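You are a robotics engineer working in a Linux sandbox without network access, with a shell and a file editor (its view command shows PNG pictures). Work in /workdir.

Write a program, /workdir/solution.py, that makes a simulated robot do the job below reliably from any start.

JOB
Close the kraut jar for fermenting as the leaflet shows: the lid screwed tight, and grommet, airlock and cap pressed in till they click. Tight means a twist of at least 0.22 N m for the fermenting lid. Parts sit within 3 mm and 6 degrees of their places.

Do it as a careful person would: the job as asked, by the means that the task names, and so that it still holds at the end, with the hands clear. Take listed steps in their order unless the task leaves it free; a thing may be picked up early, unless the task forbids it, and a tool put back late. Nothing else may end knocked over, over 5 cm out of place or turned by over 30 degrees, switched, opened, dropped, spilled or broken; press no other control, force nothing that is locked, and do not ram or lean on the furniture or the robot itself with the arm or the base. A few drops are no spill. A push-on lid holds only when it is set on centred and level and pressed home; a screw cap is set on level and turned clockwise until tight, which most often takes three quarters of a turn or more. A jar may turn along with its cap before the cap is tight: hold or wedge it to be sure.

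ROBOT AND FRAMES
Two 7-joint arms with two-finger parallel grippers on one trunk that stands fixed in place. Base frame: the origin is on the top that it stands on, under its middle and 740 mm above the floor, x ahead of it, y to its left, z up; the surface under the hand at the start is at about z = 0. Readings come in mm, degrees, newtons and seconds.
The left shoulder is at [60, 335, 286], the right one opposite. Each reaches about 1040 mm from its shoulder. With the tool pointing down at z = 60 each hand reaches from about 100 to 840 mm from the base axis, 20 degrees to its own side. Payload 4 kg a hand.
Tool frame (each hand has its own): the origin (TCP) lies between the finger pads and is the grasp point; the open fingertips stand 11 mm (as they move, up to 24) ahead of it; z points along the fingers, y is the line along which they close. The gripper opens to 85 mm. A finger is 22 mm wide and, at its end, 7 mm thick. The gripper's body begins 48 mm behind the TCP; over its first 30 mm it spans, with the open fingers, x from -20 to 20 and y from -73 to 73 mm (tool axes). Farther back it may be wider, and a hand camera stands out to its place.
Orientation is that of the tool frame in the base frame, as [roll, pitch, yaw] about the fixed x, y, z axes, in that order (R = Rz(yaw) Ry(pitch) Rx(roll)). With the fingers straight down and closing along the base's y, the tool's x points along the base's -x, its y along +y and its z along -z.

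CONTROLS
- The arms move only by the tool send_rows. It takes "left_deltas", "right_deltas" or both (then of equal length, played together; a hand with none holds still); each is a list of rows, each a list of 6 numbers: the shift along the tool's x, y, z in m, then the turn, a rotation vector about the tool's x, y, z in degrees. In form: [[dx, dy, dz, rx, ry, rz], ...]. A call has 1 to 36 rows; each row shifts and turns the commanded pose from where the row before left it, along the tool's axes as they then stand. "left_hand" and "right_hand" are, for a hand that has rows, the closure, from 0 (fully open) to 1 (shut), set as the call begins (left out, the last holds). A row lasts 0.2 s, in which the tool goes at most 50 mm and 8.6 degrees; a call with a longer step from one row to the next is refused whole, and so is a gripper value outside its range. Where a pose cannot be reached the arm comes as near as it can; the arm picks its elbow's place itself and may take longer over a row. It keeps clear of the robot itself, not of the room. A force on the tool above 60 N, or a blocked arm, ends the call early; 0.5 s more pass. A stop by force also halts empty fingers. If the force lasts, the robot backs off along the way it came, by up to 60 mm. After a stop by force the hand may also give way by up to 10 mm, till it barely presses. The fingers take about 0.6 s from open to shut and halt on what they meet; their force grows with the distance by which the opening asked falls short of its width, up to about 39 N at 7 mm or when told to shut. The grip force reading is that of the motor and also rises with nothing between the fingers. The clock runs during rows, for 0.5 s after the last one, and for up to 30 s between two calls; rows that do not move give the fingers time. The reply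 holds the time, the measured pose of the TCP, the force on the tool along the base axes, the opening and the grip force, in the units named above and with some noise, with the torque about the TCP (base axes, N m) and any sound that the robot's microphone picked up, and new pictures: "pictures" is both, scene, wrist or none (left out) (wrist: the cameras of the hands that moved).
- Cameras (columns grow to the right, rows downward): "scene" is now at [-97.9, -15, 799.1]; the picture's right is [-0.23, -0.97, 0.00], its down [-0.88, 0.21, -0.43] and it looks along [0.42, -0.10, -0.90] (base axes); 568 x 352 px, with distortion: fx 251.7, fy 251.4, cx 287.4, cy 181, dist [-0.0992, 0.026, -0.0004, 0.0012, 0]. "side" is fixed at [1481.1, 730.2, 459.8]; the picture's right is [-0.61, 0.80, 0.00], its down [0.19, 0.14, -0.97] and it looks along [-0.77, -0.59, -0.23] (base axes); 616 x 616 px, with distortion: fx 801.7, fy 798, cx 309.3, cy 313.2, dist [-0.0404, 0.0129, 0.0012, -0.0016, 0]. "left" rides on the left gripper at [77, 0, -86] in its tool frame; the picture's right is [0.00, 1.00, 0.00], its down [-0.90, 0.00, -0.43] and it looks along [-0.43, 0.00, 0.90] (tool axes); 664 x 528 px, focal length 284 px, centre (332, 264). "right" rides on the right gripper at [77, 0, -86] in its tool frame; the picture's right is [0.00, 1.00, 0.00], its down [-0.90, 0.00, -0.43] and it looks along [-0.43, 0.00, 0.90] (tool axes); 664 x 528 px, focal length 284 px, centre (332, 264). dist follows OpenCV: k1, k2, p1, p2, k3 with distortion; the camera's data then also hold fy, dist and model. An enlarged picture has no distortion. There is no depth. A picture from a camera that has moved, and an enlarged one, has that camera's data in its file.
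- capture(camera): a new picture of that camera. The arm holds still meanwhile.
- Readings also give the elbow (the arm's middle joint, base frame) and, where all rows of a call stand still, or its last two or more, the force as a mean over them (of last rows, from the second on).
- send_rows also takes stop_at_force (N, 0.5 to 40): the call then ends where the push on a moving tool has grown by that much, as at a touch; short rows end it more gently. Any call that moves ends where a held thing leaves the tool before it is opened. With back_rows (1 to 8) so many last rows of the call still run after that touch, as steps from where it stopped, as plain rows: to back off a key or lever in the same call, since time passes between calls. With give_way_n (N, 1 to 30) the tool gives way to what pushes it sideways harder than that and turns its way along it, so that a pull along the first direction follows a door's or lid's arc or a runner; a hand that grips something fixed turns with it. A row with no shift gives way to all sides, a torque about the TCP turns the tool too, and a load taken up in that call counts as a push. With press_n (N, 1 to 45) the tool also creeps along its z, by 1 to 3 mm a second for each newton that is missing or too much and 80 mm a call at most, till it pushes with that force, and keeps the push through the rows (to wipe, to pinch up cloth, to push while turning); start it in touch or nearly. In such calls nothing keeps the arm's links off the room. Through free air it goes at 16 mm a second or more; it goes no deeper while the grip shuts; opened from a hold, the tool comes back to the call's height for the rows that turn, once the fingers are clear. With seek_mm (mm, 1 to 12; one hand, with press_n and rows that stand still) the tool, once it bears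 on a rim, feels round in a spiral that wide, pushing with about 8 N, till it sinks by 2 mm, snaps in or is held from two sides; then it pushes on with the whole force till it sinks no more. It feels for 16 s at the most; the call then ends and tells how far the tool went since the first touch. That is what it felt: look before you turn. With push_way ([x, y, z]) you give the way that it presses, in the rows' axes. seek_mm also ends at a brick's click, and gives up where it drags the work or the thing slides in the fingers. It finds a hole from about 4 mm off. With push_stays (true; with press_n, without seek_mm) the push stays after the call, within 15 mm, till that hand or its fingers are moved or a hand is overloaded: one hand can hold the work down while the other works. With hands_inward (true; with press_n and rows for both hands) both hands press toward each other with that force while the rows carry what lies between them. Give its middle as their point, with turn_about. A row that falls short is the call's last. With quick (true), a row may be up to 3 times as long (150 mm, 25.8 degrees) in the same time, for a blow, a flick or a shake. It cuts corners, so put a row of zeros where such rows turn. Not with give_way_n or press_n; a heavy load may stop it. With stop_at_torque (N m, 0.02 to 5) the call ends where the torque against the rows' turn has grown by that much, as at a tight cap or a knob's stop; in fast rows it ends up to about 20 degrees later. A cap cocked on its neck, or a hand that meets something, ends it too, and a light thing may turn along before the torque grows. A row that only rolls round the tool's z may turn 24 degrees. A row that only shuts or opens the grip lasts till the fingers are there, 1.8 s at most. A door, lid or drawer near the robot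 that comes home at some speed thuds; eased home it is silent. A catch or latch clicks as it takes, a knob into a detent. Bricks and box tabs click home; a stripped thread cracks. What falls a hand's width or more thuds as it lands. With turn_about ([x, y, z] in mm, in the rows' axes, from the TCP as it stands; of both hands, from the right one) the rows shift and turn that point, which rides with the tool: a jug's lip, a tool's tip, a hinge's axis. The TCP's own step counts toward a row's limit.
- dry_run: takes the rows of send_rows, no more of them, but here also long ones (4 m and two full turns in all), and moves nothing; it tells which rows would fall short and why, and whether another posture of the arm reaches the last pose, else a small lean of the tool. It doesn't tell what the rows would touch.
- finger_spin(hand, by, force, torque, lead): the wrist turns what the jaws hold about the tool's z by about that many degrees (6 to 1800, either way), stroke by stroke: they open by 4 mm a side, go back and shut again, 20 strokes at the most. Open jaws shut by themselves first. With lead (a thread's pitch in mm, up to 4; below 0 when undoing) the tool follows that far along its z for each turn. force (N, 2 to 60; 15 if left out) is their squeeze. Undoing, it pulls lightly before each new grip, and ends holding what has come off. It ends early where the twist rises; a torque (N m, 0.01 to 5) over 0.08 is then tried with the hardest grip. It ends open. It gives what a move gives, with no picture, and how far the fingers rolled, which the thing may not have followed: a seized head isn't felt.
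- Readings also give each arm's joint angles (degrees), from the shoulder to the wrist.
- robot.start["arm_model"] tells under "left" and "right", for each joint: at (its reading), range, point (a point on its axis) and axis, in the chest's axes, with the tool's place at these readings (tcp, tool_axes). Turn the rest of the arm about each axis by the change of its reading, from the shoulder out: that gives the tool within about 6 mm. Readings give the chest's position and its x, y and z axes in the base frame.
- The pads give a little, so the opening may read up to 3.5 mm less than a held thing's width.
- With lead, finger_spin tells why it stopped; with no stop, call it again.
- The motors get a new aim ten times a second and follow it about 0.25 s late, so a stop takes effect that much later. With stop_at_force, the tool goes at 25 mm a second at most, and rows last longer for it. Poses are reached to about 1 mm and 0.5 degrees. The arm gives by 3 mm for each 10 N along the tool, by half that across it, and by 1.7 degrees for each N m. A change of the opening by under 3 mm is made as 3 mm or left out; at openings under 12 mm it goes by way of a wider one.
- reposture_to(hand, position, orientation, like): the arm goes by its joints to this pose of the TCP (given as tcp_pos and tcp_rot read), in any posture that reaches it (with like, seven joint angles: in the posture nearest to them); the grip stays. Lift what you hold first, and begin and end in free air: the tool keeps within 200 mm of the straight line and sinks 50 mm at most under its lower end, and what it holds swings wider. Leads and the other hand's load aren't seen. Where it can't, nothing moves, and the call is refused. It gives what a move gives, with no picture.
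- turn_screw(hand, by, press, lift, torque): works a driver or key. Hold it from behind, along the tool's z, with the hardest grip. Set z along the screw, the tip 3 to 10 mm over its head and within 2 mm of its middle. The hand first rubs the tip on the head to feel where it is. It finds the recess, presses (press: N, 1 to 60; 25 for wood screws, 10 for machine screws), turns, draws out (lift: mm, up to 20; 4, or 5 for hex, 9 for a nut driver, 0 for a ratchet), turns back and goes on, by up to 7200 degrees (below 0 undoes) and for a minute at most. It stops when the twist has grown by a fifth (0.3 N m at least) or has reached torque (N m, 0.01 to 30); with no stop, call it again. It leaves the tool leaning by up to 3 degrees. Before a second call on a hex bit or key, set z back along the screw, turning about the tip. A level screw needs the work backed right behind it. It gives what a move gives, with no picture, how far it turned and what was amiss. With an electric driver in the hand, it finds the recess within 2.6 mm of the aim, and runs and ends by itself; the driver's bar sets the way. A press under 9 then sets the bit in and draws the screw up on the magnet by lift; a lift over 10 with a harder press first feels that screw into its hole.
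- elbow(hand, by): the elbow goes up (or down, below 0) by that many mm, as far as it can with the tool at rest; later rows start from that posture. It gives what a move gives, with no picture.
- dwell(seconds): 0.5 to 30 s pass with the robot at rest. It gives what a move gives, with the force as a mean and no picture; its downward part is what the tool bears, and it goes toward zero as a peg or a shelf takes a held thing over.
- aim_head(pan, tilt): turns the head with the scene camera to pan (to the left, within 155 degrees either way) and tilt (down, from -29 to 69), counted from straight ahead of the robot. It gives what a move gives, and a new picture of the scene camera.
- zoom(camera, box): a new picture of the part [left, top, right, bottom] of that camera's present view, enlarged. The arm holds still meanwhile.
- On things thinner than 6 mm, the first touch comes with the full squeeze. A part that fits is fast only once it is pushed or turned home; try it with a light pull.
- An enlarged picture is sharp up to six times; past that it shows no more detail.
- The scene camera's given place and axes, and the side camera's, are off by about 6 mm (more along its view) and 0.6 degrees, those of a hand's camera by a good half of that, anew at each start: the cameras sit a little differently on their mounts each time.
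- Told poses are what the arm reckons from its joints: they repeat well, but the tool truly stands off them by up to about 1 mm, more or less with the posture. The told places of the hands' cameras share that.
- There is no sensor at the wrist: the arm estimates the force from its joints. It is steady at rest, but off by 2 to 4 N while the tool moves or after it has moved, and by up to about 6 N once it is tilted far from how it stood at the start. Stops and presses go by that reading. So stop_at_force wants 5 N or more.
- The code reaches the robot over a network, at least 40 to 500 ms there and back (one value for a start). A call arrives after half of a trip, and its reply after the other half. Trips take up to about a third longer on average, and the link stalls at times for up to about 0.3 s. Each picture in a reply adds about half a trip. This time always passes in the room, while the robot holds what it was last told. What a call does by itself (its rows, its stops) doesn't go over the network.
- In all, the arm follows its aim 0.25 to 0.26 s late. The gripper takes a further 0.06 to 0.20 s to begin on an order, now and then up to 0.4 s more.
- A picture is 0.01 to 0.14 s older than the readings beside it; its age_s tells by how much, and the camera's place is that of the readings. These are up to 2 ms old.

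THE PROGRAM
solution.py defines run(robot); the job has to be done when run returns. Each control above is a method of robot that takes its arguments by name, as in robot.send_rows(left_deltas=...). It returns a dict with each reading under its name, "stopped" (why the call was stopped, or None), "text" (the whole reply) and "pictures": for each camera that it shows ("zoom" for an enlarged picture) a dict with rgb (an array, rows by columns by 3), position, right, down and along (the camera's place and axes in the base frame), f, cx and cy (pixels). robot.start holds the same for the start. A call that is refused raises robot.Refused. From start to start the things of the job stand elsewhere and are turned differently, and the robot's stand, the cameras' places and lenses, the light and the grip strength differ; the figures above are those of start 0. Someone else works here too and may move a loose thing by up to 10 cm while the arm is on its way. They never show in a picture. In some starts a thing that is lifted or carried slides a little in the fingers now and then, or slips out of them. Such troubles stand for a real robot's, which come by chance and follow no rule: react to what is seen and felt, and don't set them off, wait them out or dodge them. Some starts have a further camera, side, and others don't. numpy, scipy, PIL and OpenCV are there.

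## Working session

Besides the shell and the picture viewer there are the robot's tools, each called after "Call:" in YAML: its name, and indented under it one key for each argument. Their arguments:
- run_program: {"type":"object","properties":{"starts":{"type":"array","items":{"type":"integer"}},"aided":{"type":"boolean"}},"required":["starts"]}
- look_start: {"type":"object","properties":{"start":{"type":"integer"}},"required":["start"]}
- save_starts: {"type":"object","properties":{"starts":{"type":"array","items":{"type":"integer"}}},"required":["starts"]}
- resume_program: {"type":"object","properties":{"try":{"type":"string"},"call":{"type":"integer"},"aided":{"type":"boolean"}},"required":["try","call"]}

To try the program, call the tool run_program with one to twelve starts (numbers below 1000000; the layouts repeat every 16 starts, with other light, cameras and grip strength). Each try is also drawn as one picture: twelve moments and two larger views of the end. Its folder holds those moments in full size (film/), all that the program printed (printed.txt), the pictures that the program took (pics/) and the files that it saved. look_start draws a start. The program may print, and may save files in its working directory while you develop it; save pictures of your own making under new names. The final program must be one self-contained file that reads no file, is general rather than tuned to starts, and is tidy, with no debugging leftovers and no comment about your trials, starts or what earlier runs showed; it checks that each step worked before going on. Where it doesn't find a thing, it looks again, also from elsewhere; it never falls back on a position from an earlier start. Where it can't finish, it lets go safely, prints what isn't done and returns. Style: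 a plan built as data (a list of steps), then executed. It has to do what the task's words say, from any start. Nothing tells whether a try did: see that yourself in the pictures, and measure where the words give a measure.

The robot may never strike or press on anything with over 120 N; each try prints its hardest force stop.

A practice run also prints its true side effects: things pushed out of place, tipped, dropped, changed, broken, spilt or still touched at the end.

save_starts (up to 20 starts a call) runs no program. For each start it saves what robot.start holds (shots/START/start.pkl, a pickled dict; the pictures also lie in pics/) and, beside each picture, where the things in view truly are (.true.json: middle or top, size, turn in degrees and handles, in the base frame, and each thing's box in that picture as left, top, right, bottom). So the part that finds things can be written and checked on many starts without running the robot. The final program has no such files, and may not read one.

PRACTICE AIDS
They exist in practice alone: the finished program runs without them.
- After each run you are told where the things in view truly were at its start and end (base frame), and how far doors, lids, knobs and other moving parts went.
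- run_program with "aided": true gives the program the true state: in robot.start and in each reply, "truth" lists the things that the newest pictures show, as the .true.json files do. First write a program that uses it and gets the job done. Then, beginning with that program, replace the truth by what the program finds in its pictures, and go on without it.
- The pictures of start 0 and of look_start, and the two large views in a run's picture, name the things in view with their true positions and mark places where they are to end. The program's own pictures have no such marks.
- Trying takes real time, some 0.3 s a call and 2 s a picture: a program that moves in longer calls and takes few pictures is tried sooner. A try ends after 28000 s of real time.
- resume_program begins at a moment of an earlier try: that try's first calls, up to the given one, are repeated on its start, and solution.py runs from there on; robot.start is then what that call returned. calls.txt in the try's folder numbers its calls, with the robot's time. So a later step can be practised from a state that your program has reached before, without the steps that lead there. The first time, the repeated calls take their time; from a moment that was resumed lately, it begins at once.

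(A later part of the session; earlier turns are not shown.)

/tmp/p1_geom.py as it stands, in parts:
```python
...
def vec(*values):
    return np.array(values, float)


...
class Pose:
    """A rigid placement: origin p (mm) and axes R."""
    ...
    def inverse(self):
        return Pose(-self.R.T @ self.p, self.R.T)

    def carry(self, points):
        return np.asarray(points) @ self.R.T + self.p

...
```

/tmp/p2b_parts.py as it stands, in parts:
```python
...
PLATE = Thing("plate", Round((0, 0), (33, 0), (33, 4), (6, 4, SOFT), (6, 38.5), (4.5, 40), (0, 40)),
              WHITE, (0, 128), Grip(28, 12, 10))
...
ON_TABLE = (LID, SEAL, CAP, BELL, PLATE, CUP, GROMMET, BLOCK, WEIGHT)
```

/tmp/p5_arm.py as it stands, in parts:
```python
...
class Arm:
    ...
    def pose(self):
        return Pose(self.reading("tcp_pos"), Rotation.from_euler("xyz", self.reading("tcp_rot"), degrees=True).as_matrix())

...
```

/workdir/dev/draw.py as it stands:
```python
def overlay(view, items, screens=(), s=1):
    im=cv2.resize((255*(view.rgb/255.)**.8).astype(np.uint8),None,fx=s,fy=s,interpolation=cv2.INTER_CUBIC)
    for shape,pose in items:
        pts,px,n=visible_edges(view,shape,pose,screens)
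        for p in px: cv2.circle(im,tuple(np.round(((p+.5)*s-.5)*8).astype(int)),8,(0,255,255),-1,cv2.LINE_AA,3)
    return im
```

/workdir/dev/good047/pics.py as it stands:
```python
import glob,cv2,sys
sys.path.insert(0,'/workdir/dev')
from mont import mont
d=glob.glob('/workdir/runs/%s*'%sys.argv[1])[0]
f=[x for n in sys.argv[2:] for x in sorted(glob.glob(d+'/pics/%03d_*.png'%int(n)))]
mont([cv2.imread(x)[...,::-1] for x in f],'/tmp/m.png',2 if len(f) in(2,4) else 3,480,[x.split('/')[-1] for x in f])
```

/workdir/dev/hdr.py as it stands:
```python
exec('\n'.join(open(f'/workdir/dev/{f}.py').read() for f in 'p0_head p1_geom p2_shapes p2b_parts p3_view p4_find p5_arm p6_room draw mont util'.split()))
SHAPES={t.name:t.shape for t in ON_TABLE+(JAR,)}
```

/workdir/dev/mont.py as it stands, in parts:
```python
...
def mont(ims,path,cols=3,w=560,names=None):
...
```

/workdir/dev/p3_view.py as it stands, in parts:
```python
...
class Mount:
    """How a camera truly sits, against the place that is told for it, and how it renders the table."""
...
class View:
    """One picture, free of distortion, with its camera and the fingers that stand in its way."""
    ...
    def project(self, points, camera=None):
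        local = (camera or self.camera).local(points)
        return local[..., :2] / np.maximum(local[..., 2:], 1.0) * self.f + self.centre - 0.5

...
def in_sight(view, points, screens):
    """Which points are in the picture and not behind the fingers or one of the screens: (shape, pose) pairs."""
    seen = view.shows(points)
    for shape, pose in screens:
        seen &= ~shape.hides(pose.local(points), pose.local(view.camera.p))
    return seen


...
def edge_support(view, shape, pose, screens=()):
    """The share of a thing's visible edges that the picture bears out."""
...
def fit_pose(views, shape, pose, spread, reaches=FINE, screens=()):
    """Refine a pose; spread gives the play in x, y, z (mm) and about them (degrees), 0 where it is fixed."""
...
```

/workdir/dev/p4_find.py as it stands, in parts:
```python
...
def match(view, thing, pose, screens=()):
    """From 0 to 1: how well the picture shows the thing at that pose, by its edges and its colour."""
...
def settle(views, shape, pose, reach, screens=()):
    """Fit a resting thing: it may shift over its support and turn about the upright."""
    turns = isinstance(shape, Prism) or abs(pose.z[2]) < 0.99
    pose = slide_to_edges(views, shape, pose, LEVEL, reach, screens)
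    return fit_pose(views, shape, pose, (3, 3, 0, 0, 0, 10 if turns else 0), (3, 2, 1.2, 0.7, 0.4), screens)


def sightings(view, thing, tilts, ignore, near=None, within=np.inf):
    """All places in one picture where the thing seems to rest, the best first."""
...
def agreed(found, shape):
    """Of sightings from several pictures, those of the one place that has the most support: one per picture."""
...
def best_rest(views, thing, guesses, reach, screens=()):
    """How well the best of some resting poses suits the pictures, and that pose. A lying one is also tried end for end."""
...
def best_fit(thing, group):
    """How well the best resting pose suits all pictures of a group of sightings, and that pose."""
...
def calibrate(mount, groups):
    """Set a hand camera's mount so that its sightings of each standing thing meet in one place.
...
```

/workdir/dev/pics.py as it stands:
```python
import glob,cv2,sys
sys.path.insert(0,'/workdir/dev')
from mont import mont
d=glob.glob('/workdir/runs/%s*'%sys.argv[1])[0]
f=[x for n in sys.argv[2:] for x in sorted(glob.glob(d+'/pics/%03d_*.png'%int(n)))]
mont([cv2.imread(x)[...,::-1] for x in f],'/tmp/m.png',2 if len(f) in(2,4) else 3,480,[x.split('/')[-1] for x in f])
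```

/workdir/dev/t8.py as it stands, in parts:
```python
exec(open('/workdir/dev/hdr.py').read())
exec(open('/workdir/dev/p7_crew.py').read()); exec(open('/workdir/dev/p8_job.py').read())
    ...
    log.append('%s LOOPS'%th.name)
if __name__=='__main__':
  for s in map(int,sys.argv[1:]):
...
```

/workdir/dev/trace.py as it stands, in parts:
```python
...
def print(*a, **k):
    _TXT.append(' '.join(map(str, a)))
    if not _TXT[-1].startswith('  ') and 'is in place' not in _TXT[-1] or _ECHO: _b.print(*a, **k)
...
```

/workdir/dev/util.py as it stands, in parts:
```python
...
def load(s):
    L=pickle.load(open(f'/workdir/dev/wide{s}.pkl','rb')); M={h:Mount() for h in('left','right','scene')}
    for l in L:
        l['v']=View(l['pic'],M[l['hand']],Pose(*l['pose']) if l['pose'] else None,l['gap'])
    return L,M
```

```bash
cd /workdir && python dev/pics.py 061_start170 67 76 79 83 86 89; cat runs/061_start170/pics/083_zoom.json; echo; cat runs/061_start170/pics/076_left.json; cat dev/trace.py dev/replay.py dev/mkprobe.py dev/draw.py
```

```text
{"position": [588.6, 30.5, 234.0], "right": [-0.4948, 0.869, 0.0026], "down": [0.785, 0.4457, 0.4303], "along": [0.3728, 0.215, -0.9026], "f": 840.3, "cx": 332.0, "cy": 361.8, "age_s": 0.022}
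{"position": [725.0, 69.2, 374.3], "right": [-0.0032, -1.0, 0.0005], "down": [-0.9049, 0.0031, 0.4256], "along": [-0.4256, 0.001, -0.9049], "f": 283.5, "cx": 332.0, "cy": 264.0, "age_s": 0.024}

# ===== DEV TRACE =====
import pickle as _pk, time as _tm, traceback as _tb
np.set_printoptions(precision=1, suppress=True, linewidth=200)
_run = run; _CAP = 650; _PICS = 45
import builtins as _b
_TXT = []
def print(*a, **k):
    _TXT.append(' '.join(map(str, a)))
    if not _TXT[-1].startswith('  ') and 'is in place' not in _TXT[-1] or _ECHO: _b.print(*a, **k)
_ECHO = False
class _Rec:
    def __init__(s, robot):
        s.r, s.Refused, s.start, s.log, s.t = robot, robot.Refused, robot.start, [], 0
        s.log.append(('start', {}, s.pack(robot.start)))
    def pack(s, r):
        r = dict(r)
        r['pictures'] = {k: dict(p, rgb=None) for k, p in (r.get('pictures') or {}).items()}
        return r
    def __getattr__(s, name):
        def f(**k):
            if len(s.log) > _CAP or (name == 'capture' and sum(l[0] == 'capture' for l in s.log) > _PICS): raise RuntimeError('dev cap')
            try: r = getattr(s.r, name)(**k)
            except s.Refused as e:
                s.log.append((name, k, str(e))); print('   REFUSED', name, e); raise
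            s.log.append((name, k, s.pack(r))); s.t = r.get('t', s.t)
            h = k.get('hand') or ('left' if 'left_deltas' in k else 'right')
            if r.get('stopped') or r.get('heard') or 'press_n' in k or name == 'finger_spin':
                print('     #%d %s %s%s' % (len(s.log) - 1, name, 'press %s ' % k['press_n'] if 'press_n' in k else '', r[h + '_tcp_pos']), 'F', r[h + '_wrist_force'], 'gap', r[h + '_finger_gap'], r.get('heard') or '', r.get('fingers rolled') or '', str(r.get('stopped') or '')[:90])
            return r
        return f
_R = [None]
def _pp(p): return '%s tilt %.1f' % (p.p, angle_between(p.z, UP))
def _wrap(cls, name, after):
    f = getattr(cls, name)
    def g(self, *a, **k):
        r = f(self, *a, **k); after(self, r, *a, **k); return r
    setattr(cls, name, g)
def _say(*a): print('  #%d t%.0f' % (len(_R[0].log) - 1, _R[0].t), *a)
def _stock(s, r, *a):
    for th, p in s.room.where.items(): _say('stock', th.name, p.carry(th.shape.middle), round(bearing(p.z if abs(p.z[2]) < .9 else p.R[:, 0])))
    _say('offsets', [(a.side, s.offsets[a], a.mount.error) for a in s.arms])
_wrap(Crew, 'take_stock', _stock)
_m = Crew.measure
def _measure(s, arm, th):
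    old = s.known(arm, th); r = _m(s, arm, th); _say('measure', arm.side, th.name, '%.2f' % r, _pp(s.known(arm, th)), 'change', s.known(arm, th).p - old.p); return r
Crew.measure = _measure
_h = Crew.measure_in_hand
def _hand(s, arm, seat=None):
    old = arm.held; was = seat and s.known(arm, seat).p; r = _h(s, arm, seat); _say('in hand', arm.part.name, '%.2f' % r, 'slid', arm.held.p - old.p, 'tipped', old.step_to(arm.held)[3:], 'gap', arm.gap, *(('seat', s.known(arm, seat).p - was) if seat else ())); return r
Crew.measure_in_hand = _hand
_wrap(Crew, 'inspect', lambda s, r, part, *a: _say('inspect', part.name, '%.2f' % r, _pp(s.known(s.active, part)), 'from jar', (s.room.where[part].p - s.room.where[JAR].p)[:2]))
_wrap(Crew, 'make_sure', lambda s, r, th, m, g: _say('make sure', th.name, m, r and _pp(s.room.where[th])))
_wrap(Job, 'plan_take', lambda s, r, st: _say('plan', st.part.name, r.arm.side, 'cost %.0f lean %.0f open %.0f' % (r.cost, angle_between(r.tool.z, -UP), r.opening), r.posture.round()))
_wrap(Job, 'set_down', lambda s, r, arm: _say('set down'))
_wrap(Arm, 'grip', lambda s, r, part, pose: _say('grip', part.name, s.gap, s.reading('grip_force'), s.pose.p, s.held.p))
def run(robot):
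    global _ECHO; _ECHO = type(robot).__name__ == 'Fake'
    rec = _R[0] = _Rec(robot); t0 = _tm.process_time()
    try: _run(rec)
    except Exception: _tb.print_exc(file=__import__('sys').stdout)
    finally:
        if type(robot).__name__ != 'Fake': _pk.dump(rec.log, open('rec.pkl', 'wb')); open('trace.txt', 'w').write('\n'.join(_TXT))
        print('calls', len(rec.log), 'robot t', rec.t, 'cpu %.0f' % (_tm.process_time() - t0), 'heard', [(i, l[2]['heard']) for i, l in enumerate(rec.log) if isinstance(l[2], dict) and l[2].get('heard')])
"""replay.py RUN [last_call] : rerun the run's own solution.py on its recorded replies; saves measurement records to /tmp/meas_RUN.pkl-like overlays"""
import sys,pickle,glob,cv2,numpy as np
run_dir=glob.glob('/workdir/runs/%s*'%sys.argv[1])[0]
import os; src=open('/workdir/solution.py' if os.environ.get('NEW') else run_dir+'/solution.py').read()
exec(src); exec(open('/workdir/dev/draw.py').read()); exec(open('/workdir/dev/mont.py').read())
LOG=pickle.load(open(run_dir+'/rec.pkl','rb')); LAST=int(sys.argv[2]) if len(sys.argv)>2 else len(LOG); FIRST=int(sys.argv[3]) if len(sys.argv)>3 else 0
FILES=[f for f in sorted(glob.glob(run_dir+'/pics/*.png'),key=lambda f:int(f.split('/')[-1].split('_')[0])) if '/000_' not in f]
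def unpack(r,first=False):
    return dict(r,pictures={k:dict(p,rgb=cv2.imread(run_dir+'/pics/000_%s.png'%k if first else FILES.pop(0))[...,::-1].copy()) for k,p in r['pictures'].items()})
class End(BaseException): pass
class Fake:
    replay=True
    class Refused(Exception): pass
    def __init__(s): s.start=unpack(LOG[0][2],True); s.i=0
    def __getattr__(s,name):
        def f(**k):
            s.i+=1
            if s.i>=min(LAST+1,len(LOG)): raise End
            n,_,r=LOG[s.i]
            if n!=name: print('DIVERGED',s.i,n,name); raise End
            if isinstance(r,str): raise s.Refused(r)
            return unpack(r)
        return f
F=Fake(); SHOTS={}; _match=match
def match(view,thing,pose,screens=()):
    r=_match(view,thing,pose,screens)
    if view.f>400 and F.i>=FIRST: SHOTS[id(view)]=(F.i,view,thing,pose,screens,r)
    return r
try: run(F)
except End: pass
S=list(SHOTS.values())
for k in range(0,len(S),12):
    mont([overlay(v,[(t.shape,p)],sc) for i,v,t,p,sc,r in S[k:k+12]],'/tmp/r%d.png'%(k//12),4,480,['#%d %s %.2f sup %.2f'%(i,t.name,r,edge_support(v,t.shape,p,sc)) for i,v,t,p,sc,r in S[k:k+12]])
print(len(S),'overlays')
"""mkprobe.py RUN a b marks... : solution.py that repeats calls a+1..b (no pictures) and prints the truth after the marked calls"""
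import sys,pickle,glob
L=pickle.load(open(glob.glob('/workdir/runs/%s*'%sys.argv[1])[0]+'/rec.pkl','rb'))
a,b=int(sys.argv[2]),int(sys.argv[3]); marks=list(map(int,sys.argv[4:]))
calls=[(i,L[i][0],L[i][1]) for i in range(a+1,b+1) if not isinstance(L[i][2],str)]
open('/workdir/solution.py','w').write('''
CALLS=%r
MARKS=%r
def show(robot,i,h):
    r=robot.capture(camera='scene'); t={x['name'].split()[-1]:x for x in r['truth']}
    r=robot.capture(camera=h); t.update({x['name'].split()[-1]:x for x in r['truth']})
    print(i,*['%%s %%s y%%s t%%s'%%(n,t[n]['centre'],t[n]['yaw'],t[n]['tilt']) for n in('seal','jar','lid') if n in t])
def run(robot):
    h='right'
    show(robot,'start',h)
    for i,n,k in CALLS:
        h=k.get('hand') or k.get('camera') or ('left' if 'left_deltas' in k else 'right')
        if n not in('zoom','capture'):
            r=getattr(robot,n)(**k); print('   ',i,n,r[h+'_tcp_pos'],r[h+'_wrist_force'],r[h+'_finger_gap'],r[h+'_grip_force'],r.get('heard') or '',r['stopped'] or '')
        if i in MARKS: show(robot,i,h)
'''%(calls,marks))
def overlay(view, items, screens=(), s=1):
    im=cv2.resize((255*(view.rgb/255.)**.8).astype(np.uint8),None,fx=s,fy=s,interpolation=cv2.INTER_CUBIC)
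    for shape,pose in items:
        pts,px,n=visible_edges(view,shape,pose,screens)
        for p in px: cv2.circle(im,tuple(np.round(((p+.5)*s-.5)*8).astype(int)),8,(0,255,255),-1,cv2.LINE_AA,3)
    return im
```

View /tmp/m.png

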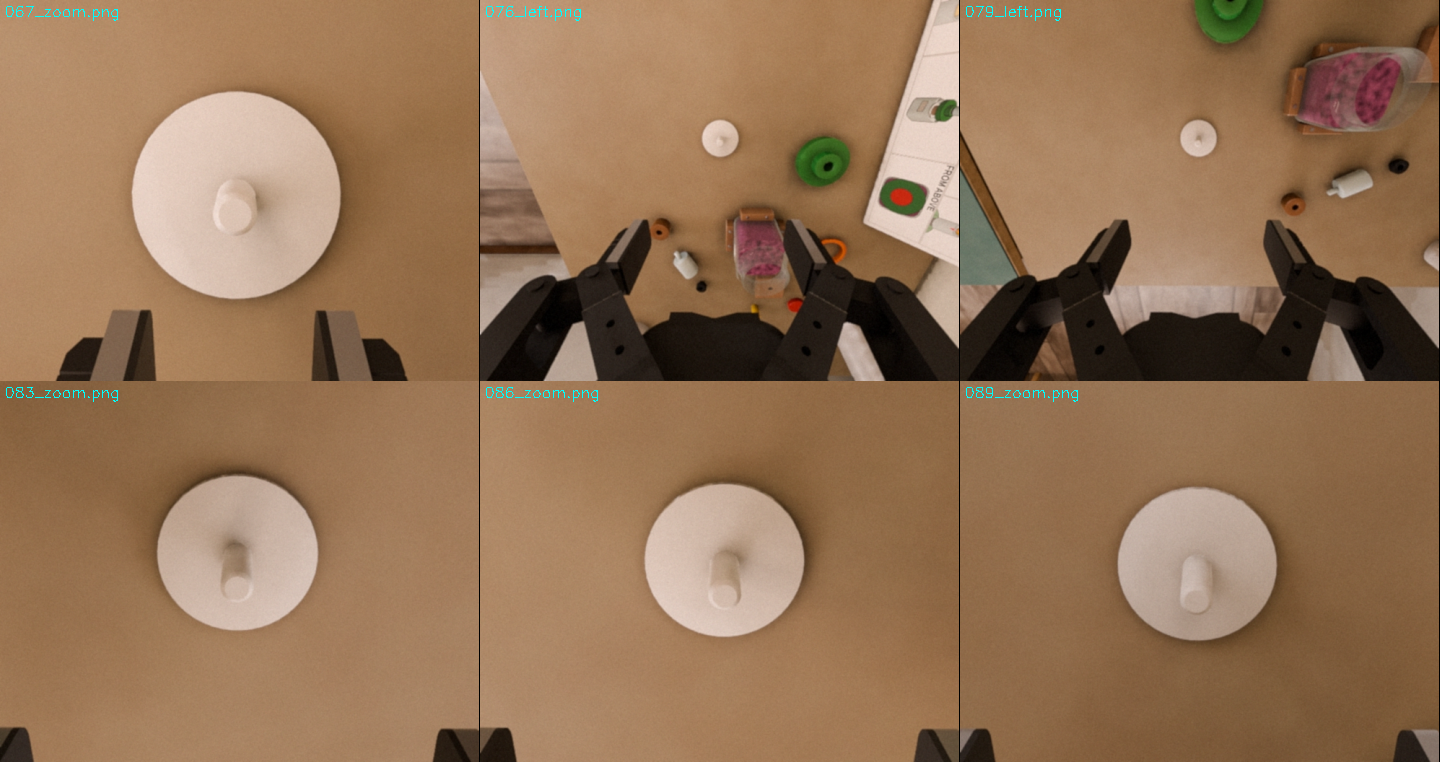

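```bash
cd /workdir && cat dev/p5_arm.py; cat dev/util.py
```

```text
# ----------------------------------------------------------------------------- the arms

class Setback(Exception):
    """Something did not work out, and the step has to be taken up again."""


class Stuck(Exception):
    """The job cannot be finished."""


class Chain:
    """The joints of one arm: where its links stand at given angles, and which angles reach a pose."""

    def __init__(self, model, chest):
        self.at, self.limits = np.array(model["at"]), np.array(model["range"])
        self.points = chest.carry(model["point"])
        self.axes = np.array([chest.R @ unit(np.array(axis)) for axis in model["axis"]])
        self.tool = chest @ Pose(model["tcp"], np.array(model["tool_axes"]).T)
        points, axes, tools = self.place(np.zeros((1, 7)))
        self.signs = np.sign([axes[0, joint, 1 if joint % 2 else 2] for joint in range(7)])
        self.upright_tool = tools[0].R
        self.shoulder = vec(*points[0, 0, :2], points[0, 1, 2])
        self.upper, self.fore, self.hand = np.diff(np.r_[points[0, 1::2, 2], tools[0].p[2]])

    def place(self, postures):
        """For each posture: a point and the axis of every joint, and the tool's pose."""
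        R, shift = np.tile(np.eye(3), (len(postures), 1, 1)), np.zeros((len(postures), 3))
        points, axes = [], []
        for point, axis, change in zip(self.points, self.axes, (np.asarray(postures) - self.at).T):
            points.append(R @ point + shift)
            axes.append(R @ axis)
            R = R @ Rotation.from_rotvec(np.outer(change, axis), degrees=True).as_matrix()
            shift = points[-1] - R @ point
        return np.stack(points, 1), np.stack(axes, 1), [Pose(*frame) @ self.tool for frame in zip(shift, R)]

    def margin(self, posture):
        return float(np.minimum(posture - self.limits[:, 0], self.limits[:, 1] - posture).min())

    def solve(self, tool, swivel=0.0, like=np.zeros(7)):
        """Elbow-up angles for a tool pose, or None; swivel turns the upper arm out of the wrist's direction."""
        wrist = tool.p - tool.z * self.hand - self.shoulder
        first = wrap(bearing(wrist) + swivel)
        out = wrist @ heading(first)
        cosine = (wrist @ wrist + self.upper ** 2 - self.fore ** 2) / (2 * self.upper * np.hypot(out, wrist[2]))
        if abs(cosine) > 1:
            return None
        return self.complete(first, bearing((wrist[2], out)) - np.degrees(np.arccos(cosine)), tool, like)

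    def complete(self, first, second, tool, like):
        """The angles for a tool pose with the upper arm's bearing and lean given, or None beyond the joints' ranges."""
        R = turn(UP * first) @ turn((0, second, 0))
        fore = R.T @ (tool.p - tool.z * self.hand - self.shoulder) - UP * self.upper
        third, fourth = bearing(fore), angle_between(UP, fore)
        rest = (R @ turn(UP * third) @ turn((0, fourth, 0))).T @ tool.R @ self.upright_tool.T
        fifth, sixth, seventh = bearing(rest[:, 2]), angle_between(UP, rest[:, 2]), bearing(rest[2] * [-1, 1, 0])
        postures = [wrap(vec(first, second, third, fourth, fifth + flip, sixth * side, seventh + flip)) * self.signs
                    for flip, side in ((0, 1), (180, -1))]
        return min((q for q in postures if self.margin(q) > 4), key=lambda q: np.abs(q - like).sum(), default=None)

    def swivel(self, posture):
        wrist = self.place([posture])[0][0, 5] - self.shoulder
        return wrap(posture[0] * self.signs[0] - bearing(wrist))


class Link:
    """The robot with its newest readings. clicks counts the fits heard to snap home, less those heard to pop out."""

    def __init__(self, robot):
        self.robot, self.readings, self.clicks = robot, dict(robot.start), 0

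    def call(self, control, **arguments):
        reply = getattr(self.robot, control)(**arguments)
        self.readings.update(reply)
        heard = str(reply.get("heard", ""))
        self.clicks += heard.count("snap") - heard.count("pop")
        return reply


class Arm:
    """One arm with its gripper and camera. aim is the pose last commanded, way_out the pose in free air that it
    went in from, and held the pose of the part in its fingers, in the tool frame."""

    STILL = [0.0] * 6
    GIVE = 0.6    # mm by which the aim lies deeper than the tool for each newton that it presses
    SPLAY = 0.25  # the share of a downward push that the yielding joints turn outward

    def __init__(self, link, side):
        self.link, self.side, self.mount = link, side, Mount()
        chest = Pose(link.readings["chest position"], np.array(link.readings["chest axes"]).T)
        self.chain = Chain(link.readings["arm_model"][side], chest)
        self.aim, self.way_out, self.part, self.held, self.last_view = self.pose, None, None, None, None

    def reading(self, name):
        return np.array(self.link.readings[f"{self.side}_{name}"], float)

    @property
    def pose(self):
        return Pose(self.reading("tcp_pos"), Rotation.from_euler("xyz", self.reading("tcp_rot"), degrees=True).as_matrix())

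    @property
    def posture(self):
        return self.reading("joint angles")

    @property
    def gap(self):
        return float(self.reading("finger_gap"))

    def still_holds(self):
        width = self.part.grip.width
        return self.reading("grip_force") > 2 and 0.4 * width < self.gap < width + 15

    def outcome(self, reply):
        """Why a call ended early, if it did. A lost part is a setback."""
        stopped = reply["stopped"]
        if stopped:
            self.aim = self.pose
        if self.part is not None and not self.still_holds():
            part, self.part = self.part, None
            raise Setback(f"the {part.name} left the fingers")
        return stopped

    def send(self, rows, **options):
        return self.outcome(self.link.call("send_rows", **{f"{self.side}_deltas": rows}, **options))

    def rows_to(self, target, pace):
        step = self.aim.step_to(target)
        count = int(max(1, np.ceil(np.linalg.norm(step[:3]) / pace), np.ceil(np.linalg.norm(step[3:]) / 6)))
        frames = [self.aim.nudged(step * row / count).R for row in range(count)]
        return [np.r_[R.T @ step[:3] / 1000 / count, R.T @ step[3:] / count].tolist() for R in frames]

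    def move(self, target, pace=30.0, stop_at_force=None):
        """Go straight to a pose. With stop_at_force, tell whether a touch ended the way."""
        options = {"stop_at_force": stop_at_force} if stop_at_force else {}
        for _ in range(8):
            rows, rest = self.rows_to(target, pace), self.aim.step_to(target)
            self.aim = self.aim.nudged(rest * min(1, 36 / len(rows)))
            stopped = self.send(rows[:36], **options)
            if stopped and stop_at_force and "as was asked" in stopped:
                return True
            if stopped and "left the tool" not in stopped:
                raise Setback(f"the {self.side} arm was {stopped}")
            if not stopped and len(rows) <= 36:
                if stop_at_force or np.linalg.norm(self.pose.p - target.p) < 2.5:
                    return False
                self.aim = self.pose
        raise Setback(f"the {self.side} arm does not get on")

    def swing(self, posture, tool=None):
        """Go straight in the joints to a posture in free air, and tell whether the robot allowed it.
        Short hops keep it from taking ways of its own."""
        for stride in (35 if self.part else 60, 12):
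            change = np.abs(posture - self.posture) * np.r_[np.ones(6), 0.7 if self.part else 0.2]
            hops = np.linspace(self.posture, posture, 2 + int(change.max() / stride))[1:]
            tools = self.chain.place(hops)[2]
            try:
                for hop, pose in zip(hops, tools[:-1] + [tool or tools[-1]]):
                    reply = self.link.call("reposture_to", hand=self.side, position=pose.p.tolist(),
                                           orientation=roll_pitch_yaw(pose.R), like=hop.tolist())
                    self.aim = pose
                    stopped = self.outcome(reply)
                    if stopped and "left the tool" not in stopped:
                        raise Setback(f"the {self.side} arm was {stopped}")
                return True
            except self.link.robot.Refused:
                continue
        return False

    def open_to(self, gap):
        self.send([self.STILL], **{f"{self.side}_hand": float(np.clip(1 - gap / 85, 0, 1))})

    def grip(self, part, pose):
        """Shut the fingers on a part that rests at a pose; they draw it to their middle."""
        grip = part.grip
        self.open_to(0)
        if not grip.width - grip.squashes - 4.5 < self.gap < grip.width + 3:
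            raise Setback(f"the fingers shut to {self.gap:.0f} mm and not on the {part.name}")
        held = self.pose.inverse() @ pose
        aside = held.carry(UP * grip.level)[1]
        self.part, self.held = part, held.shifted(vec(0, np.sign(aside) * grip.beside - aside, 0))

    def let_go(self):
        part, self.part = self.part, None
        self.open_to(max(self.gap, part.grip.width) + 10)

    def back_out(self):
        if self.way_out is not None:
            way_out, self.way_out = self.way_out, None
            self.move(way_out)

    def press(self, force, splay=SPLAY, **options):
        """Push down with a force, which stays on until the next move. Aiming inward keeps side loads off the work."""
        way = unit(splay * unit((self.chain.shoulder - self.pose.p) * [1, 1, 0]) - UP)
        self.send([self.STILL] * 5, press_n=force, push_way=(way @ self.aim.R).tolist(), **options)
        self.aim = Pose(self.pose.p + way * self.GIVE * force, self.aim.R)

    def look(self):
        picture = self.link.call("capture", camera=self.side)["pictures"][self.side]
        self.last_view = View(picture, self.mount, self.pose, self.gap)
        return self.last_view

    def look_closely(self, point, radius):
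        """An enlarged picture of what lies within a radius of a point."""
        wide, camera = self.last_view, self.pose @ self.last_view.tool.inverse() @ self.last_view.camera
        half = np.minimum(max(45, radius * wide.f / camera.local(point)[2]) / wide.size[1], 0.5) * wide.size
        middle = np.clip(wide.project(point, camera), half, wide.size - half)
        box = np.r_[middle - half, middle + half].round().astype(int).tolist()
        return View(self.link.call("zoom", camera=self.side, box=box)["pictures"]["zoom"], self.mount, self.pose, self.gap)
import pickle,sys,json,glob,time
np.set_printoptions(precision=2,suppress=True,linewidth=170)
KEY={'plate':'plate','weight':'weight','seal':'seal','lid':'lid','grommet':'grommet','cup':'cup','bell':'bell','cap':'cap','block':'block','jar':'jar','leaflet':'leaflet'}
def truth(s):
    th={}
    for f in glob.glob(f'/workdir/shots/{s%16}/pics/*.true.json'):
        for t in json.load(open(f))['things']:
            n=t['name'].split()[-1]; th[n]=t
    return th
def true_pose(n,t):
    c=np.array(t['centre'],float)
    if t['tilt']>45:
        ax=heading(t['yaw']-90); return Pose(vec(c[0],c[1],19.4)-35*ax,turn_onto(UP,ax))
    return Pose([c[0],c[1],0],turn([0,0,t['yaw']]))
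def load(s):
    L=pickle.load(open(f'/workdir/dev/wide{s}.pkl','rb')); M={h:Mount() for h in('left','right','scene')}
    for l in L:
        l['v']=View(l['pic'],M[l['hand']],Pose(*l['pose']) if l['pose'] else None,l['gap'])
    return L,M
```

```bash
cd /workdir && cat > dev/t11.py <<'EOF'
"""t11.py RUN part x y pics... : score a resting part in a run's pictures (camera place from the json files)"""
exec(open('/workdir/dev/hdr.py').read())
d=glob.glob('/workdir/runs/%s*'%sys.argv[1])[0]
CAM=Pose(vec(77,0,-86),np.c_[[0,1,0],[-0.9026,0,-0.4305],[-0.4305,0,0.9026]])
M={h:Mount() for h in('left','right','scene')}
def views(d,upto):
    last='right'
    for f in sorted(glob.glob(d+'/pics/*.png')):
        n,cam=f.split('/')[-1][:-4].split('_'); n=int(n)
        if n>upto: break
        if cam in('side','scene'): continue
        j=json.load(open(f[:-3]+'json')); j['rgb']=cv2.imread(f)[...,::-1]
        if cam!='zoom': last=cam
        u,_,vt=np.linalg.svd(np.c_[j['right'],j['down'],j['along']])
        yield n,cam,View(j,M[last],Pose(j['position'],u@vt)@CAM.inverse(),85)
if __name__=='__main__':
    th={t.name:t for t in ON_TABLE}[sys.argv[2]]; pose=Pose(vec(float(sys.argv[3]),float(sys.argv[4]),0)); want=list(map(int,sys.argv[5:]))
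    ims=[];lab=[]
    for n,cam,v in views(d,max(want)):
        if n in want:
            p=settle([v],th.shape,pose,10)
            skin=p.carry(th.shape.skin); px=v.project(skin[in_sight(v,skin,[(th.shape,p)])]).round().astype(int)
            hsv=v.hsv[px[:,1],px[:,0]]
            print(n,cam,'table',v.table_rgb,'pose',p.p,'sup %.2f match %.2f'%(edge_support(v,th.shape,p),match(v,th,p)),'hsv',np.percentile(hsv,[10,50,90],axis=0).T.round(2).tolist())
            ims.append(overlay(v,[(th.shape,p)]));lab.append(str(n))
    mont(ims,'/tmp/m.png',3,480,lab)
EOF
python dev/t11.py 061_start170 plate 649 67 67 76 79 81 83 86 89 121 124 131 133 136
```

```text
67 zoom table [133. 103.  71.] pose [660.42  58.36   0.  ] sup 0.33 match 0.00 hsv [[28.03, 29.9, 31.08], [0.39, 0.42, 0.45], [0.44, 1.17, 1.29]]
76 left table [145. 106.  68.] pose [651.96  68.19   0.  ] sup 0.76 match 0.76 hsv [[7.11, 238.79, 274.89], [0.03, 0.06, 0.14], [1.24, 1.49, 1.68]]
79 left table [139. 102.  66.] pose [652.05  68.3    0.  ] sup 0.86 match 0.86 hsv [[-31.74, 234.83, 270.76], [0.03, 0.05, 0.16], [1.13, 1.46, 1.64]]
81 left table [152.  112.   74.5] pose [652.59  67.82   0.  ] sup 0.81 match 0.81 hsv [[-24.08, 26.31, 262.64], [0.02, 0.04, 0.21], [1.01, 1.34, 1.47]]
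83 zoom table [152.  112.   74.5] pose [653.7   67.37   0.  ] sup 0.42 match 0.42 hsv [[-14.0, 27.23, 272.59], [0.02, 0.04, 0.18], [0.92, 1.27, 1.42]]
86 zoom table [152.  112.   74.5] pose [652.2   69.38   0.  ] sup 0.41 match 0.41 hsv [[-22.63, 29.62, 263.85], [0.02, 0.04, 0.22], [1.01, 1.29, 1.47]]
89 zoom table [152.  112.   74.5] pose [650.71  67.73   0.  ] sup 0.43 match 0.43 hsv [[-31.96, 27.84, 270.66], [0.02, 0.04, 0.17], [0.89, 1.18, 1.33]]
121 right table [131. 101.  68.] pose [652.06  64.     0.  ] sup 0.87 match 0.87 hsv [[-26.98, 30.24, 265.97], [0.03, 0.05, 0.19], [1.02, 1.42, 1.59]]
124 right table [131.  100.5  68. ] pose [647.47  65.94   0.  ] sup 0.89 match 0.89 hsv [[-20.87, 30.64, 266.07], [0.02, 0.05, 0.2], [1.02, 1.43, 1.61]]
131 zoom table [133. 103.  69.] pose [651.16  69.15   0.  ] sup 0.46 match 0.46 hsv [[-31.38, 1.05, 23.34], [0.05, 0.08, 0.23], [1.26, 1.63, 1.76]]
133 zoom table [133. 103.  69.] pose [652.56  66.27   0.  ] sup 0.39 match 0.39 hsv [[-32.81, 8.27, 29.82], [0.05, 0.09, 0.48], [0.82, 1.51, 1.68]]
136 zoom table [133. 103.  69.] pose [650.89  67.2    0.  ] sup 0.41 match 0.41 hsv [[-33.4, 4.86, 28.79], [0.05, 0.07, 0.28], [1.06, 1.47, 1.58]]
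```

View /tmp/m.png

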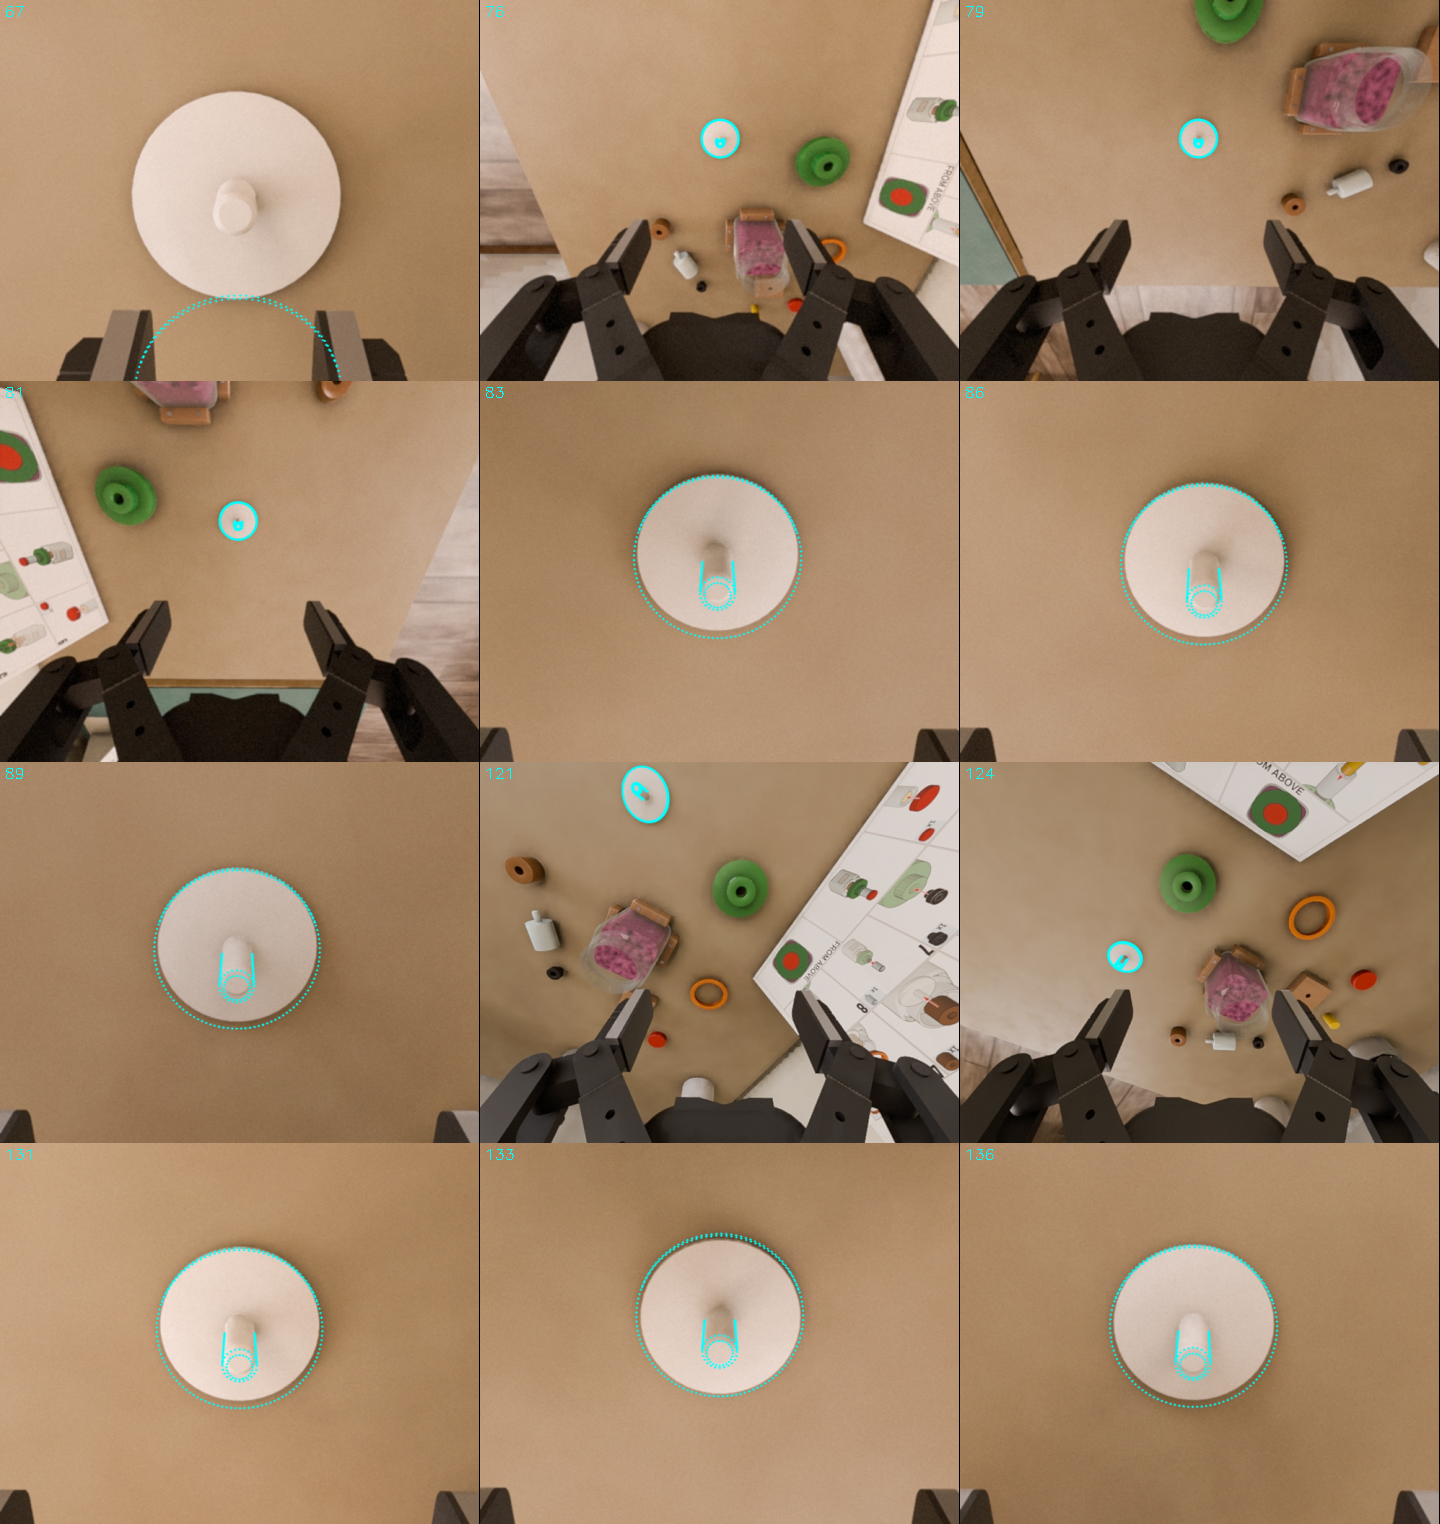

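```bash
cd /workdir && ls shots | tr '\n' ' '; python - <<'EOF'
import glob,json,collections
for s in sorted(map(int,[d.split('/')[-1] for d in glob.glob('shots/*')])):
    th={}
    for f in glob.glob(f'shots/{s}/pics/*.true.json'):
        for t in json.load(open(f))['things']:
            th[t['name'].split()[-1]]=t
    if s<16 or s%16==10: print(s,*['%s%s'%(n,th[n].get('size')) for n in('plate','weight','seal','lid','grommet','cup','bell','cap','jar') if n in th])
print(th['plate'])
EOF
```

```text
0 1 10 11 12 13 14 15 2 3 4 5 500002 500003 500004 500005 500006 500007 500009 500013 500014 500018 500019 500020 500021 500022 500036 500037 500038 500052 500068 500084 6 7 8 9 0 plate[66.0, 66.0, 40.0] weight[43.0, 43.0, 26.0] seal[83.0, 83.0, 12.0] lid[95.0, 95.0, 38.0] grommet[28.0, 28.0, 20.0] cup[39.0, 39.0, 70.0] bell[22.0, 22.0, 32.0] cap[47.0, 47.0, 13.0] jar[95.0, 95.0, 135.0]
1 plate[66.0, 66.0, 40.0] weight[43.0, 43.0, 26.0] seal[83.0, 83.0, 12.0] lid[95.0, 95.0, 38.0] grommet[28.0, 28.0, 20.0] cup[39.0, 39.0, 70.0] bell[22.0, 22.0, 32.0] cap[47.0, 47.0, 13.0] jar[95.0, 95.0, 135.0]
2 plate[66.0, 66.0, 40.0] weight[43.0, 43.0, 26.0] seal[83.0, 83.0, 12.0] lid[95.0, 95.0, 38.0] grommet[28.0, 28.0, 20.0] cup[39.0, 39.0, 70.0] bell[22.0, 22.0, 32.0] cap[47.0, 47.0, 13.0] jar[95.0, 95.0, 135.0]
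3 plate[66.0, 66.0, 40.0] weight[43.0, 43.0, 26.0] seal[83.0, 83.0, 12.0] lid[95.0, 95.0, 38.0] grommet[28.0, 28.0, 20.0] cup[39.0, 39.0, 70.0] bell[22.0, 22.0, 32.0] cap[47.0, 47.0, 13.0] jar[95.0, 95.0, 135.0]
4 plate[66.0, 66.0, 40.0] weight[43.0, 43.0, 26.0] seal[83.0, 83.0, 12.0] lid[95.0, 95.0, 38.0] grommet[28.0, 28.0, 20.0] cup[39.0, 39.0, 70.0] bell[22.0, 22.0, 32.0] cap[47.0, 47.0, 13.0] jar[95.0, 95.0, 135.0]
5 plate[66.0, 66.0, 40.0] weight[43.0, 43.0, 26.0] seal[83.0, 83.0, 12.0] lid[95.0, 95.0, 38.0] grommet[28.0, 28.0, 20.0] cup[39.0, 39.0, 70.0] bell[22.0, 22.0, 32.0] cap[47.0, 47.0, 13.0] jar[95.0, 95.0, 135.0]
6 plate[66.0, 66.0, 40.0] weight[43.0, 43.0, 26.0] seal[83.0, 83.0, 12.0] lid[95.0, 95.0, 38.0] grommet[28.0, 28.0, 20.0] cup[39.0, 39.0, 70.0] bell[22.0, 22.0, 32.0] cap[47.0, 47.0, 13.0] jar[95.0, 95.0, 135.0]
7 plate[66.0, 66.0, 40.0] weight[43.0, 43.0, 26.0] seal[83.0, 83.0, 12.0] lid[95.0, 95.0, 38.0] grommet[28.0, 28.0, 20.0] cup[39.0, 39.0, 70.0] bell[22.0, 22.0, 32.0] cap[47.0, 47.0, 13.0] jar[95.0, 95.0, 135.0]
8 plate[66.0, 66.0, 40.0] weight[43.0, 43.0, 26.0] seal[83.0, 83.0, 12.0] lid[95.0, 95.0, 38.0] grommet[28.0, 28.0, 20.0] cup[39.0, 39.0, 70.0] bell[22.0, 22.0, 32.0] cap[47.0, 47.0, 13.0] jar[95.0, 95.0, 135.0]
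9 plate[66.0, 66.0, 40.0] weight[43.0, 43.0, 26.0] seal[83.0, 83.0, 12.0] lid[95.0, 95.0, 38.0] grommet[28.0, 28.0, 20.0] cup[39.0, 39.0, 70.0] bell[22.0, 22.0, 32.0] cap[47.0, 47.0, 13.0] jar[95.0, 95.0, 135.0]
10 plate[66.0, 66.0, 40.0] weight[43.0, 43.0, 26.0] seal[83.0, 83.0, 12.0] lid[95.0, 95.0, 38.0] grommet[28.0, 28.0, 20.0] cup[39.0, 39.0, 70.0] bell[22.0, 22.0, 32.0] cap[47.0, 47.0, 13.0] jar[95.0, 95.0, 135.0]
11 plate[66.0, 66.0, 40.0] weight[43.0, 43.0, 26.0] seal[83.0, 83.0, 12.0] lid[95.0, 95.0, 38.0] grommet[28.0, 28.0, 20.0] cup[39.0, 39.0, 70.0] bell[22.0, 22.0, 32.0] cap[47.0, 47.0, 13.0] jar[95.0, 95.0, 135.0]
12 plate[66.0, 66.0, 40.0] weight[43.0, 43.0, 26.0] seal[83.0, 83.0, 12.0] lid[95.0, 95.0, 38.0] grommet[28.0, 28.0, 20.0] cup[39.0, 39.0, 70.0] bell[22.0, 22.0, 32.0] cap[47.0, 47.0, 13.0] jar[95.0, 95.0, 135.0]
13 plate[66.0, 66.0, 40.0] weight[43.0, 43.0, 26.0] seal[83.0, 83.0, 12.0] lid[95.0, 95.0, 38.0] grommet[28.0, 28.0, 20.0] cup[39.0, 39.0, 70.0] bell[22.0, 22.0, 32.0] cap[47.0, 47.0, 13.0] jar[95.0, 95.0, 135.0]
14 plate[66.0, 66.0, 40.0] weight[43.0, 43.0, 26.0] seal[83.0, 83.0, 12.0] lid[95.0, 95.0, 38.0] grommet[28.0, 28.0, 20.0] cup[39.0, 39.0, 70.0] bell[22.0, 22.0, 32.0] cap[47.0, 47.0, 13.0] jar[95.0, 95.0, 135.0]
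15 plate[66.0, 66.0, 40.0] weight[43.0, 43.0, 26.0] seal[83.0, 83.0, 12.0] lid[95.0, 95.0, 38.0] grommet[28.0, 28.0, 20.0] cup[39.0, 39.0, 70.0] bell[22.0, 22.0, 32.0] cap[47.0, 47.0, 13.0] jar[95.0, 95.0, 135.0]
{'name': 'stemmed press plate', 'centre': [537.0, 110.0, 20.0], 'size': [66.0, 66.0, 40.0], 'yaw': -8.0, 'tilt': 0, 'foot_top_z': [0.0, 40.0], 'box': [325, 228, 369, 270]}
```

```bash
cd /workdir && cat > dev/t12.py <<'EOF'
"""t12.py RUN : redo the survey calibration from a run's pictures"""
__name__='x'
exec(open('/workdir/dev/t11.py').read())
V=list(views(d,140))
wide=[v for n,c,v in V if 10<n<=60 and c!='zoom']
groups={}
where={}
for thing in ON_TABLE:
    found=[s for v in wide for s in sightings(v,thing,thing.tilts[:1],np.zeros(v.rgb.shape[:2],bool))]
    g=agreed(found,thing.shape)
    if len(g)>=3: groups[thing]=g
    print(thing.name,len(g),g and g[0].pose.p,[round(s.score,2) for s in g])
for h in('left','right'):
    calibrate(M[h],[(t.shape,g) for t,g in groups.items() if t.tilts[0]==0]); print(h,M[h].error)
for t,g in groups.items(): print(t.name,best_fit(t,g)[0],best_fit(t,g)[1].p)
th=PLATE; pose=Pose(vec(649,67,0))
for n,c,v in V:
    if n in(83,86,89,131,133,136):
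        p=settle([v],th.shape,pose,10); q=fit_pose([v],th.shape,p,(3,3,10,0,0,0),(3,2,1.2,.7,.4))
        print(n,p.p,'%.2f'%match(v,th,p),q.p,'%.2f'%match(v,th,q))
for ns in((83,86,89),(131,133,136)):
    vs=[v for n,c,v in V if n in ns]; print(best_rest(vs,th,[pose],6)[0])
    q=fit_pose(vs,th.shape,pose,(3,3,10,0,0,0),(5,3,2,1.2,.7,.4)); print(q.p,[round(match(v,th,q),2) for v in vs])
EOF
python dev/t12.py 061_start170
```

```text
lid 11 [ 606.14 -121.61    0.  ] [0.57, 0.58, 0.62, 0.63, 0.66, 0.78, 0.79, 0.83, 0.84, 0.86, 0.86]
seal 12 [ 388.37 -183.47    0.  ] [0.54, 0.54, 0.55, 0.63, 0.75, 0.77, 0.77, 0.79, 0.79, 0.85, 0.86, 0.87]
cap 9 [ 205.46 -138.71    0.  ] [0.57, 0.61, 0.62, 0.63, 0.64, 0.69, 0.71, 0.88, 0.9]
bell 8 [189.59 -29.2    0.  ] [0.54, 0.59, 0.59, 0.6, 0.61, 0.64, 0.66, 0.67]
plate 10 [710.23  39.44   0.  ] [0.7, 0.74, 0.74, 0.76, 0.76, 0.78, 0.8, 0.82, 0.82, 0.86]
cup 13 [321.03 119.56  19.  ] [0.58, 0.84, 0.88, 0.84, 0.82, 0.85, 0.87, 0.98, 0.88, 0.97, 0.95, 0.85, 0.86]
grommet 11 [278.07 114.33   0.  ] [0.53, 0.53, 0.56, 0.69, 0.72, 0.78, 0.82, 0.82, 0.84, 0.85, 0.86]
block 14 [285.3 -57.3   0. ] [0.52, 0.56, 0.68, 0.76, 0.77, 0.79, 0.83, 0.86, 0.87, 0.89, 0.92, 0.95, 0.96, 0.97]
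weight 10 [457.26 194.6    0.  ] [0.54, 0.59, 0.62, 0.64, 0.73, 0.74, 0.75, 0.78, 0.79, 0.84]
left [ 0.05  1.13 -8.25 -0.19 -0.05 -0.02]
right [-0.87 -1.86 -2.32 -0.24 -0.36 -0.16]
lid 0.7144750519232317 [ 607.32 -124.92    0.  ]
seal 0.6485616465409597 [ 383.66 -186.72    0.  ]
cap 0.6147840354177687 [ 191.37 -142.34    0.  ]
bell 0.4445575550198555 [182.1  -28.96   0.  ]
plate 0.7924065351486206 [720.29  40.99   0.  ]
cup 0.6434530042684995 [394.96 172.69  19.  ]
grommet 0.616379136388952 [274.68 117.43   0.  ]
block 0.6552120404584068 [278.44 -57.74   0.  ]
weight 0.6768661716588465 [456.91 200.45   0.  ]
83 [652.85  66.58   0.  ] 0.70 [653.13  66.81  -1.56] 0.75
86 [652.81  68.46   0.  ] 0.72 [652.49  68.79  -1.75] 0.75
89 [651.45  68.42   0.  ] 0.75 [650.76  67.97  -1.9 ] 0.81
131 [653.64  70.53   0.  ] 0.47 [652.93  70.99  -8.04] 0.83
133 [653.49  64.27   0.  ] 0.37 [655.33  66.5   -8.02] 0.81
136 [649.58  69.65   0.  ] 0.40 [648.64  68.37  -8.73] 0.79
0.4183698097864787
[651.96  68.38   0.49] [0.26, 0.33, 0.61]
0.3004681219657262
[649.05  68.99  -7.31] [0.16, 0.16, 0.73]
```

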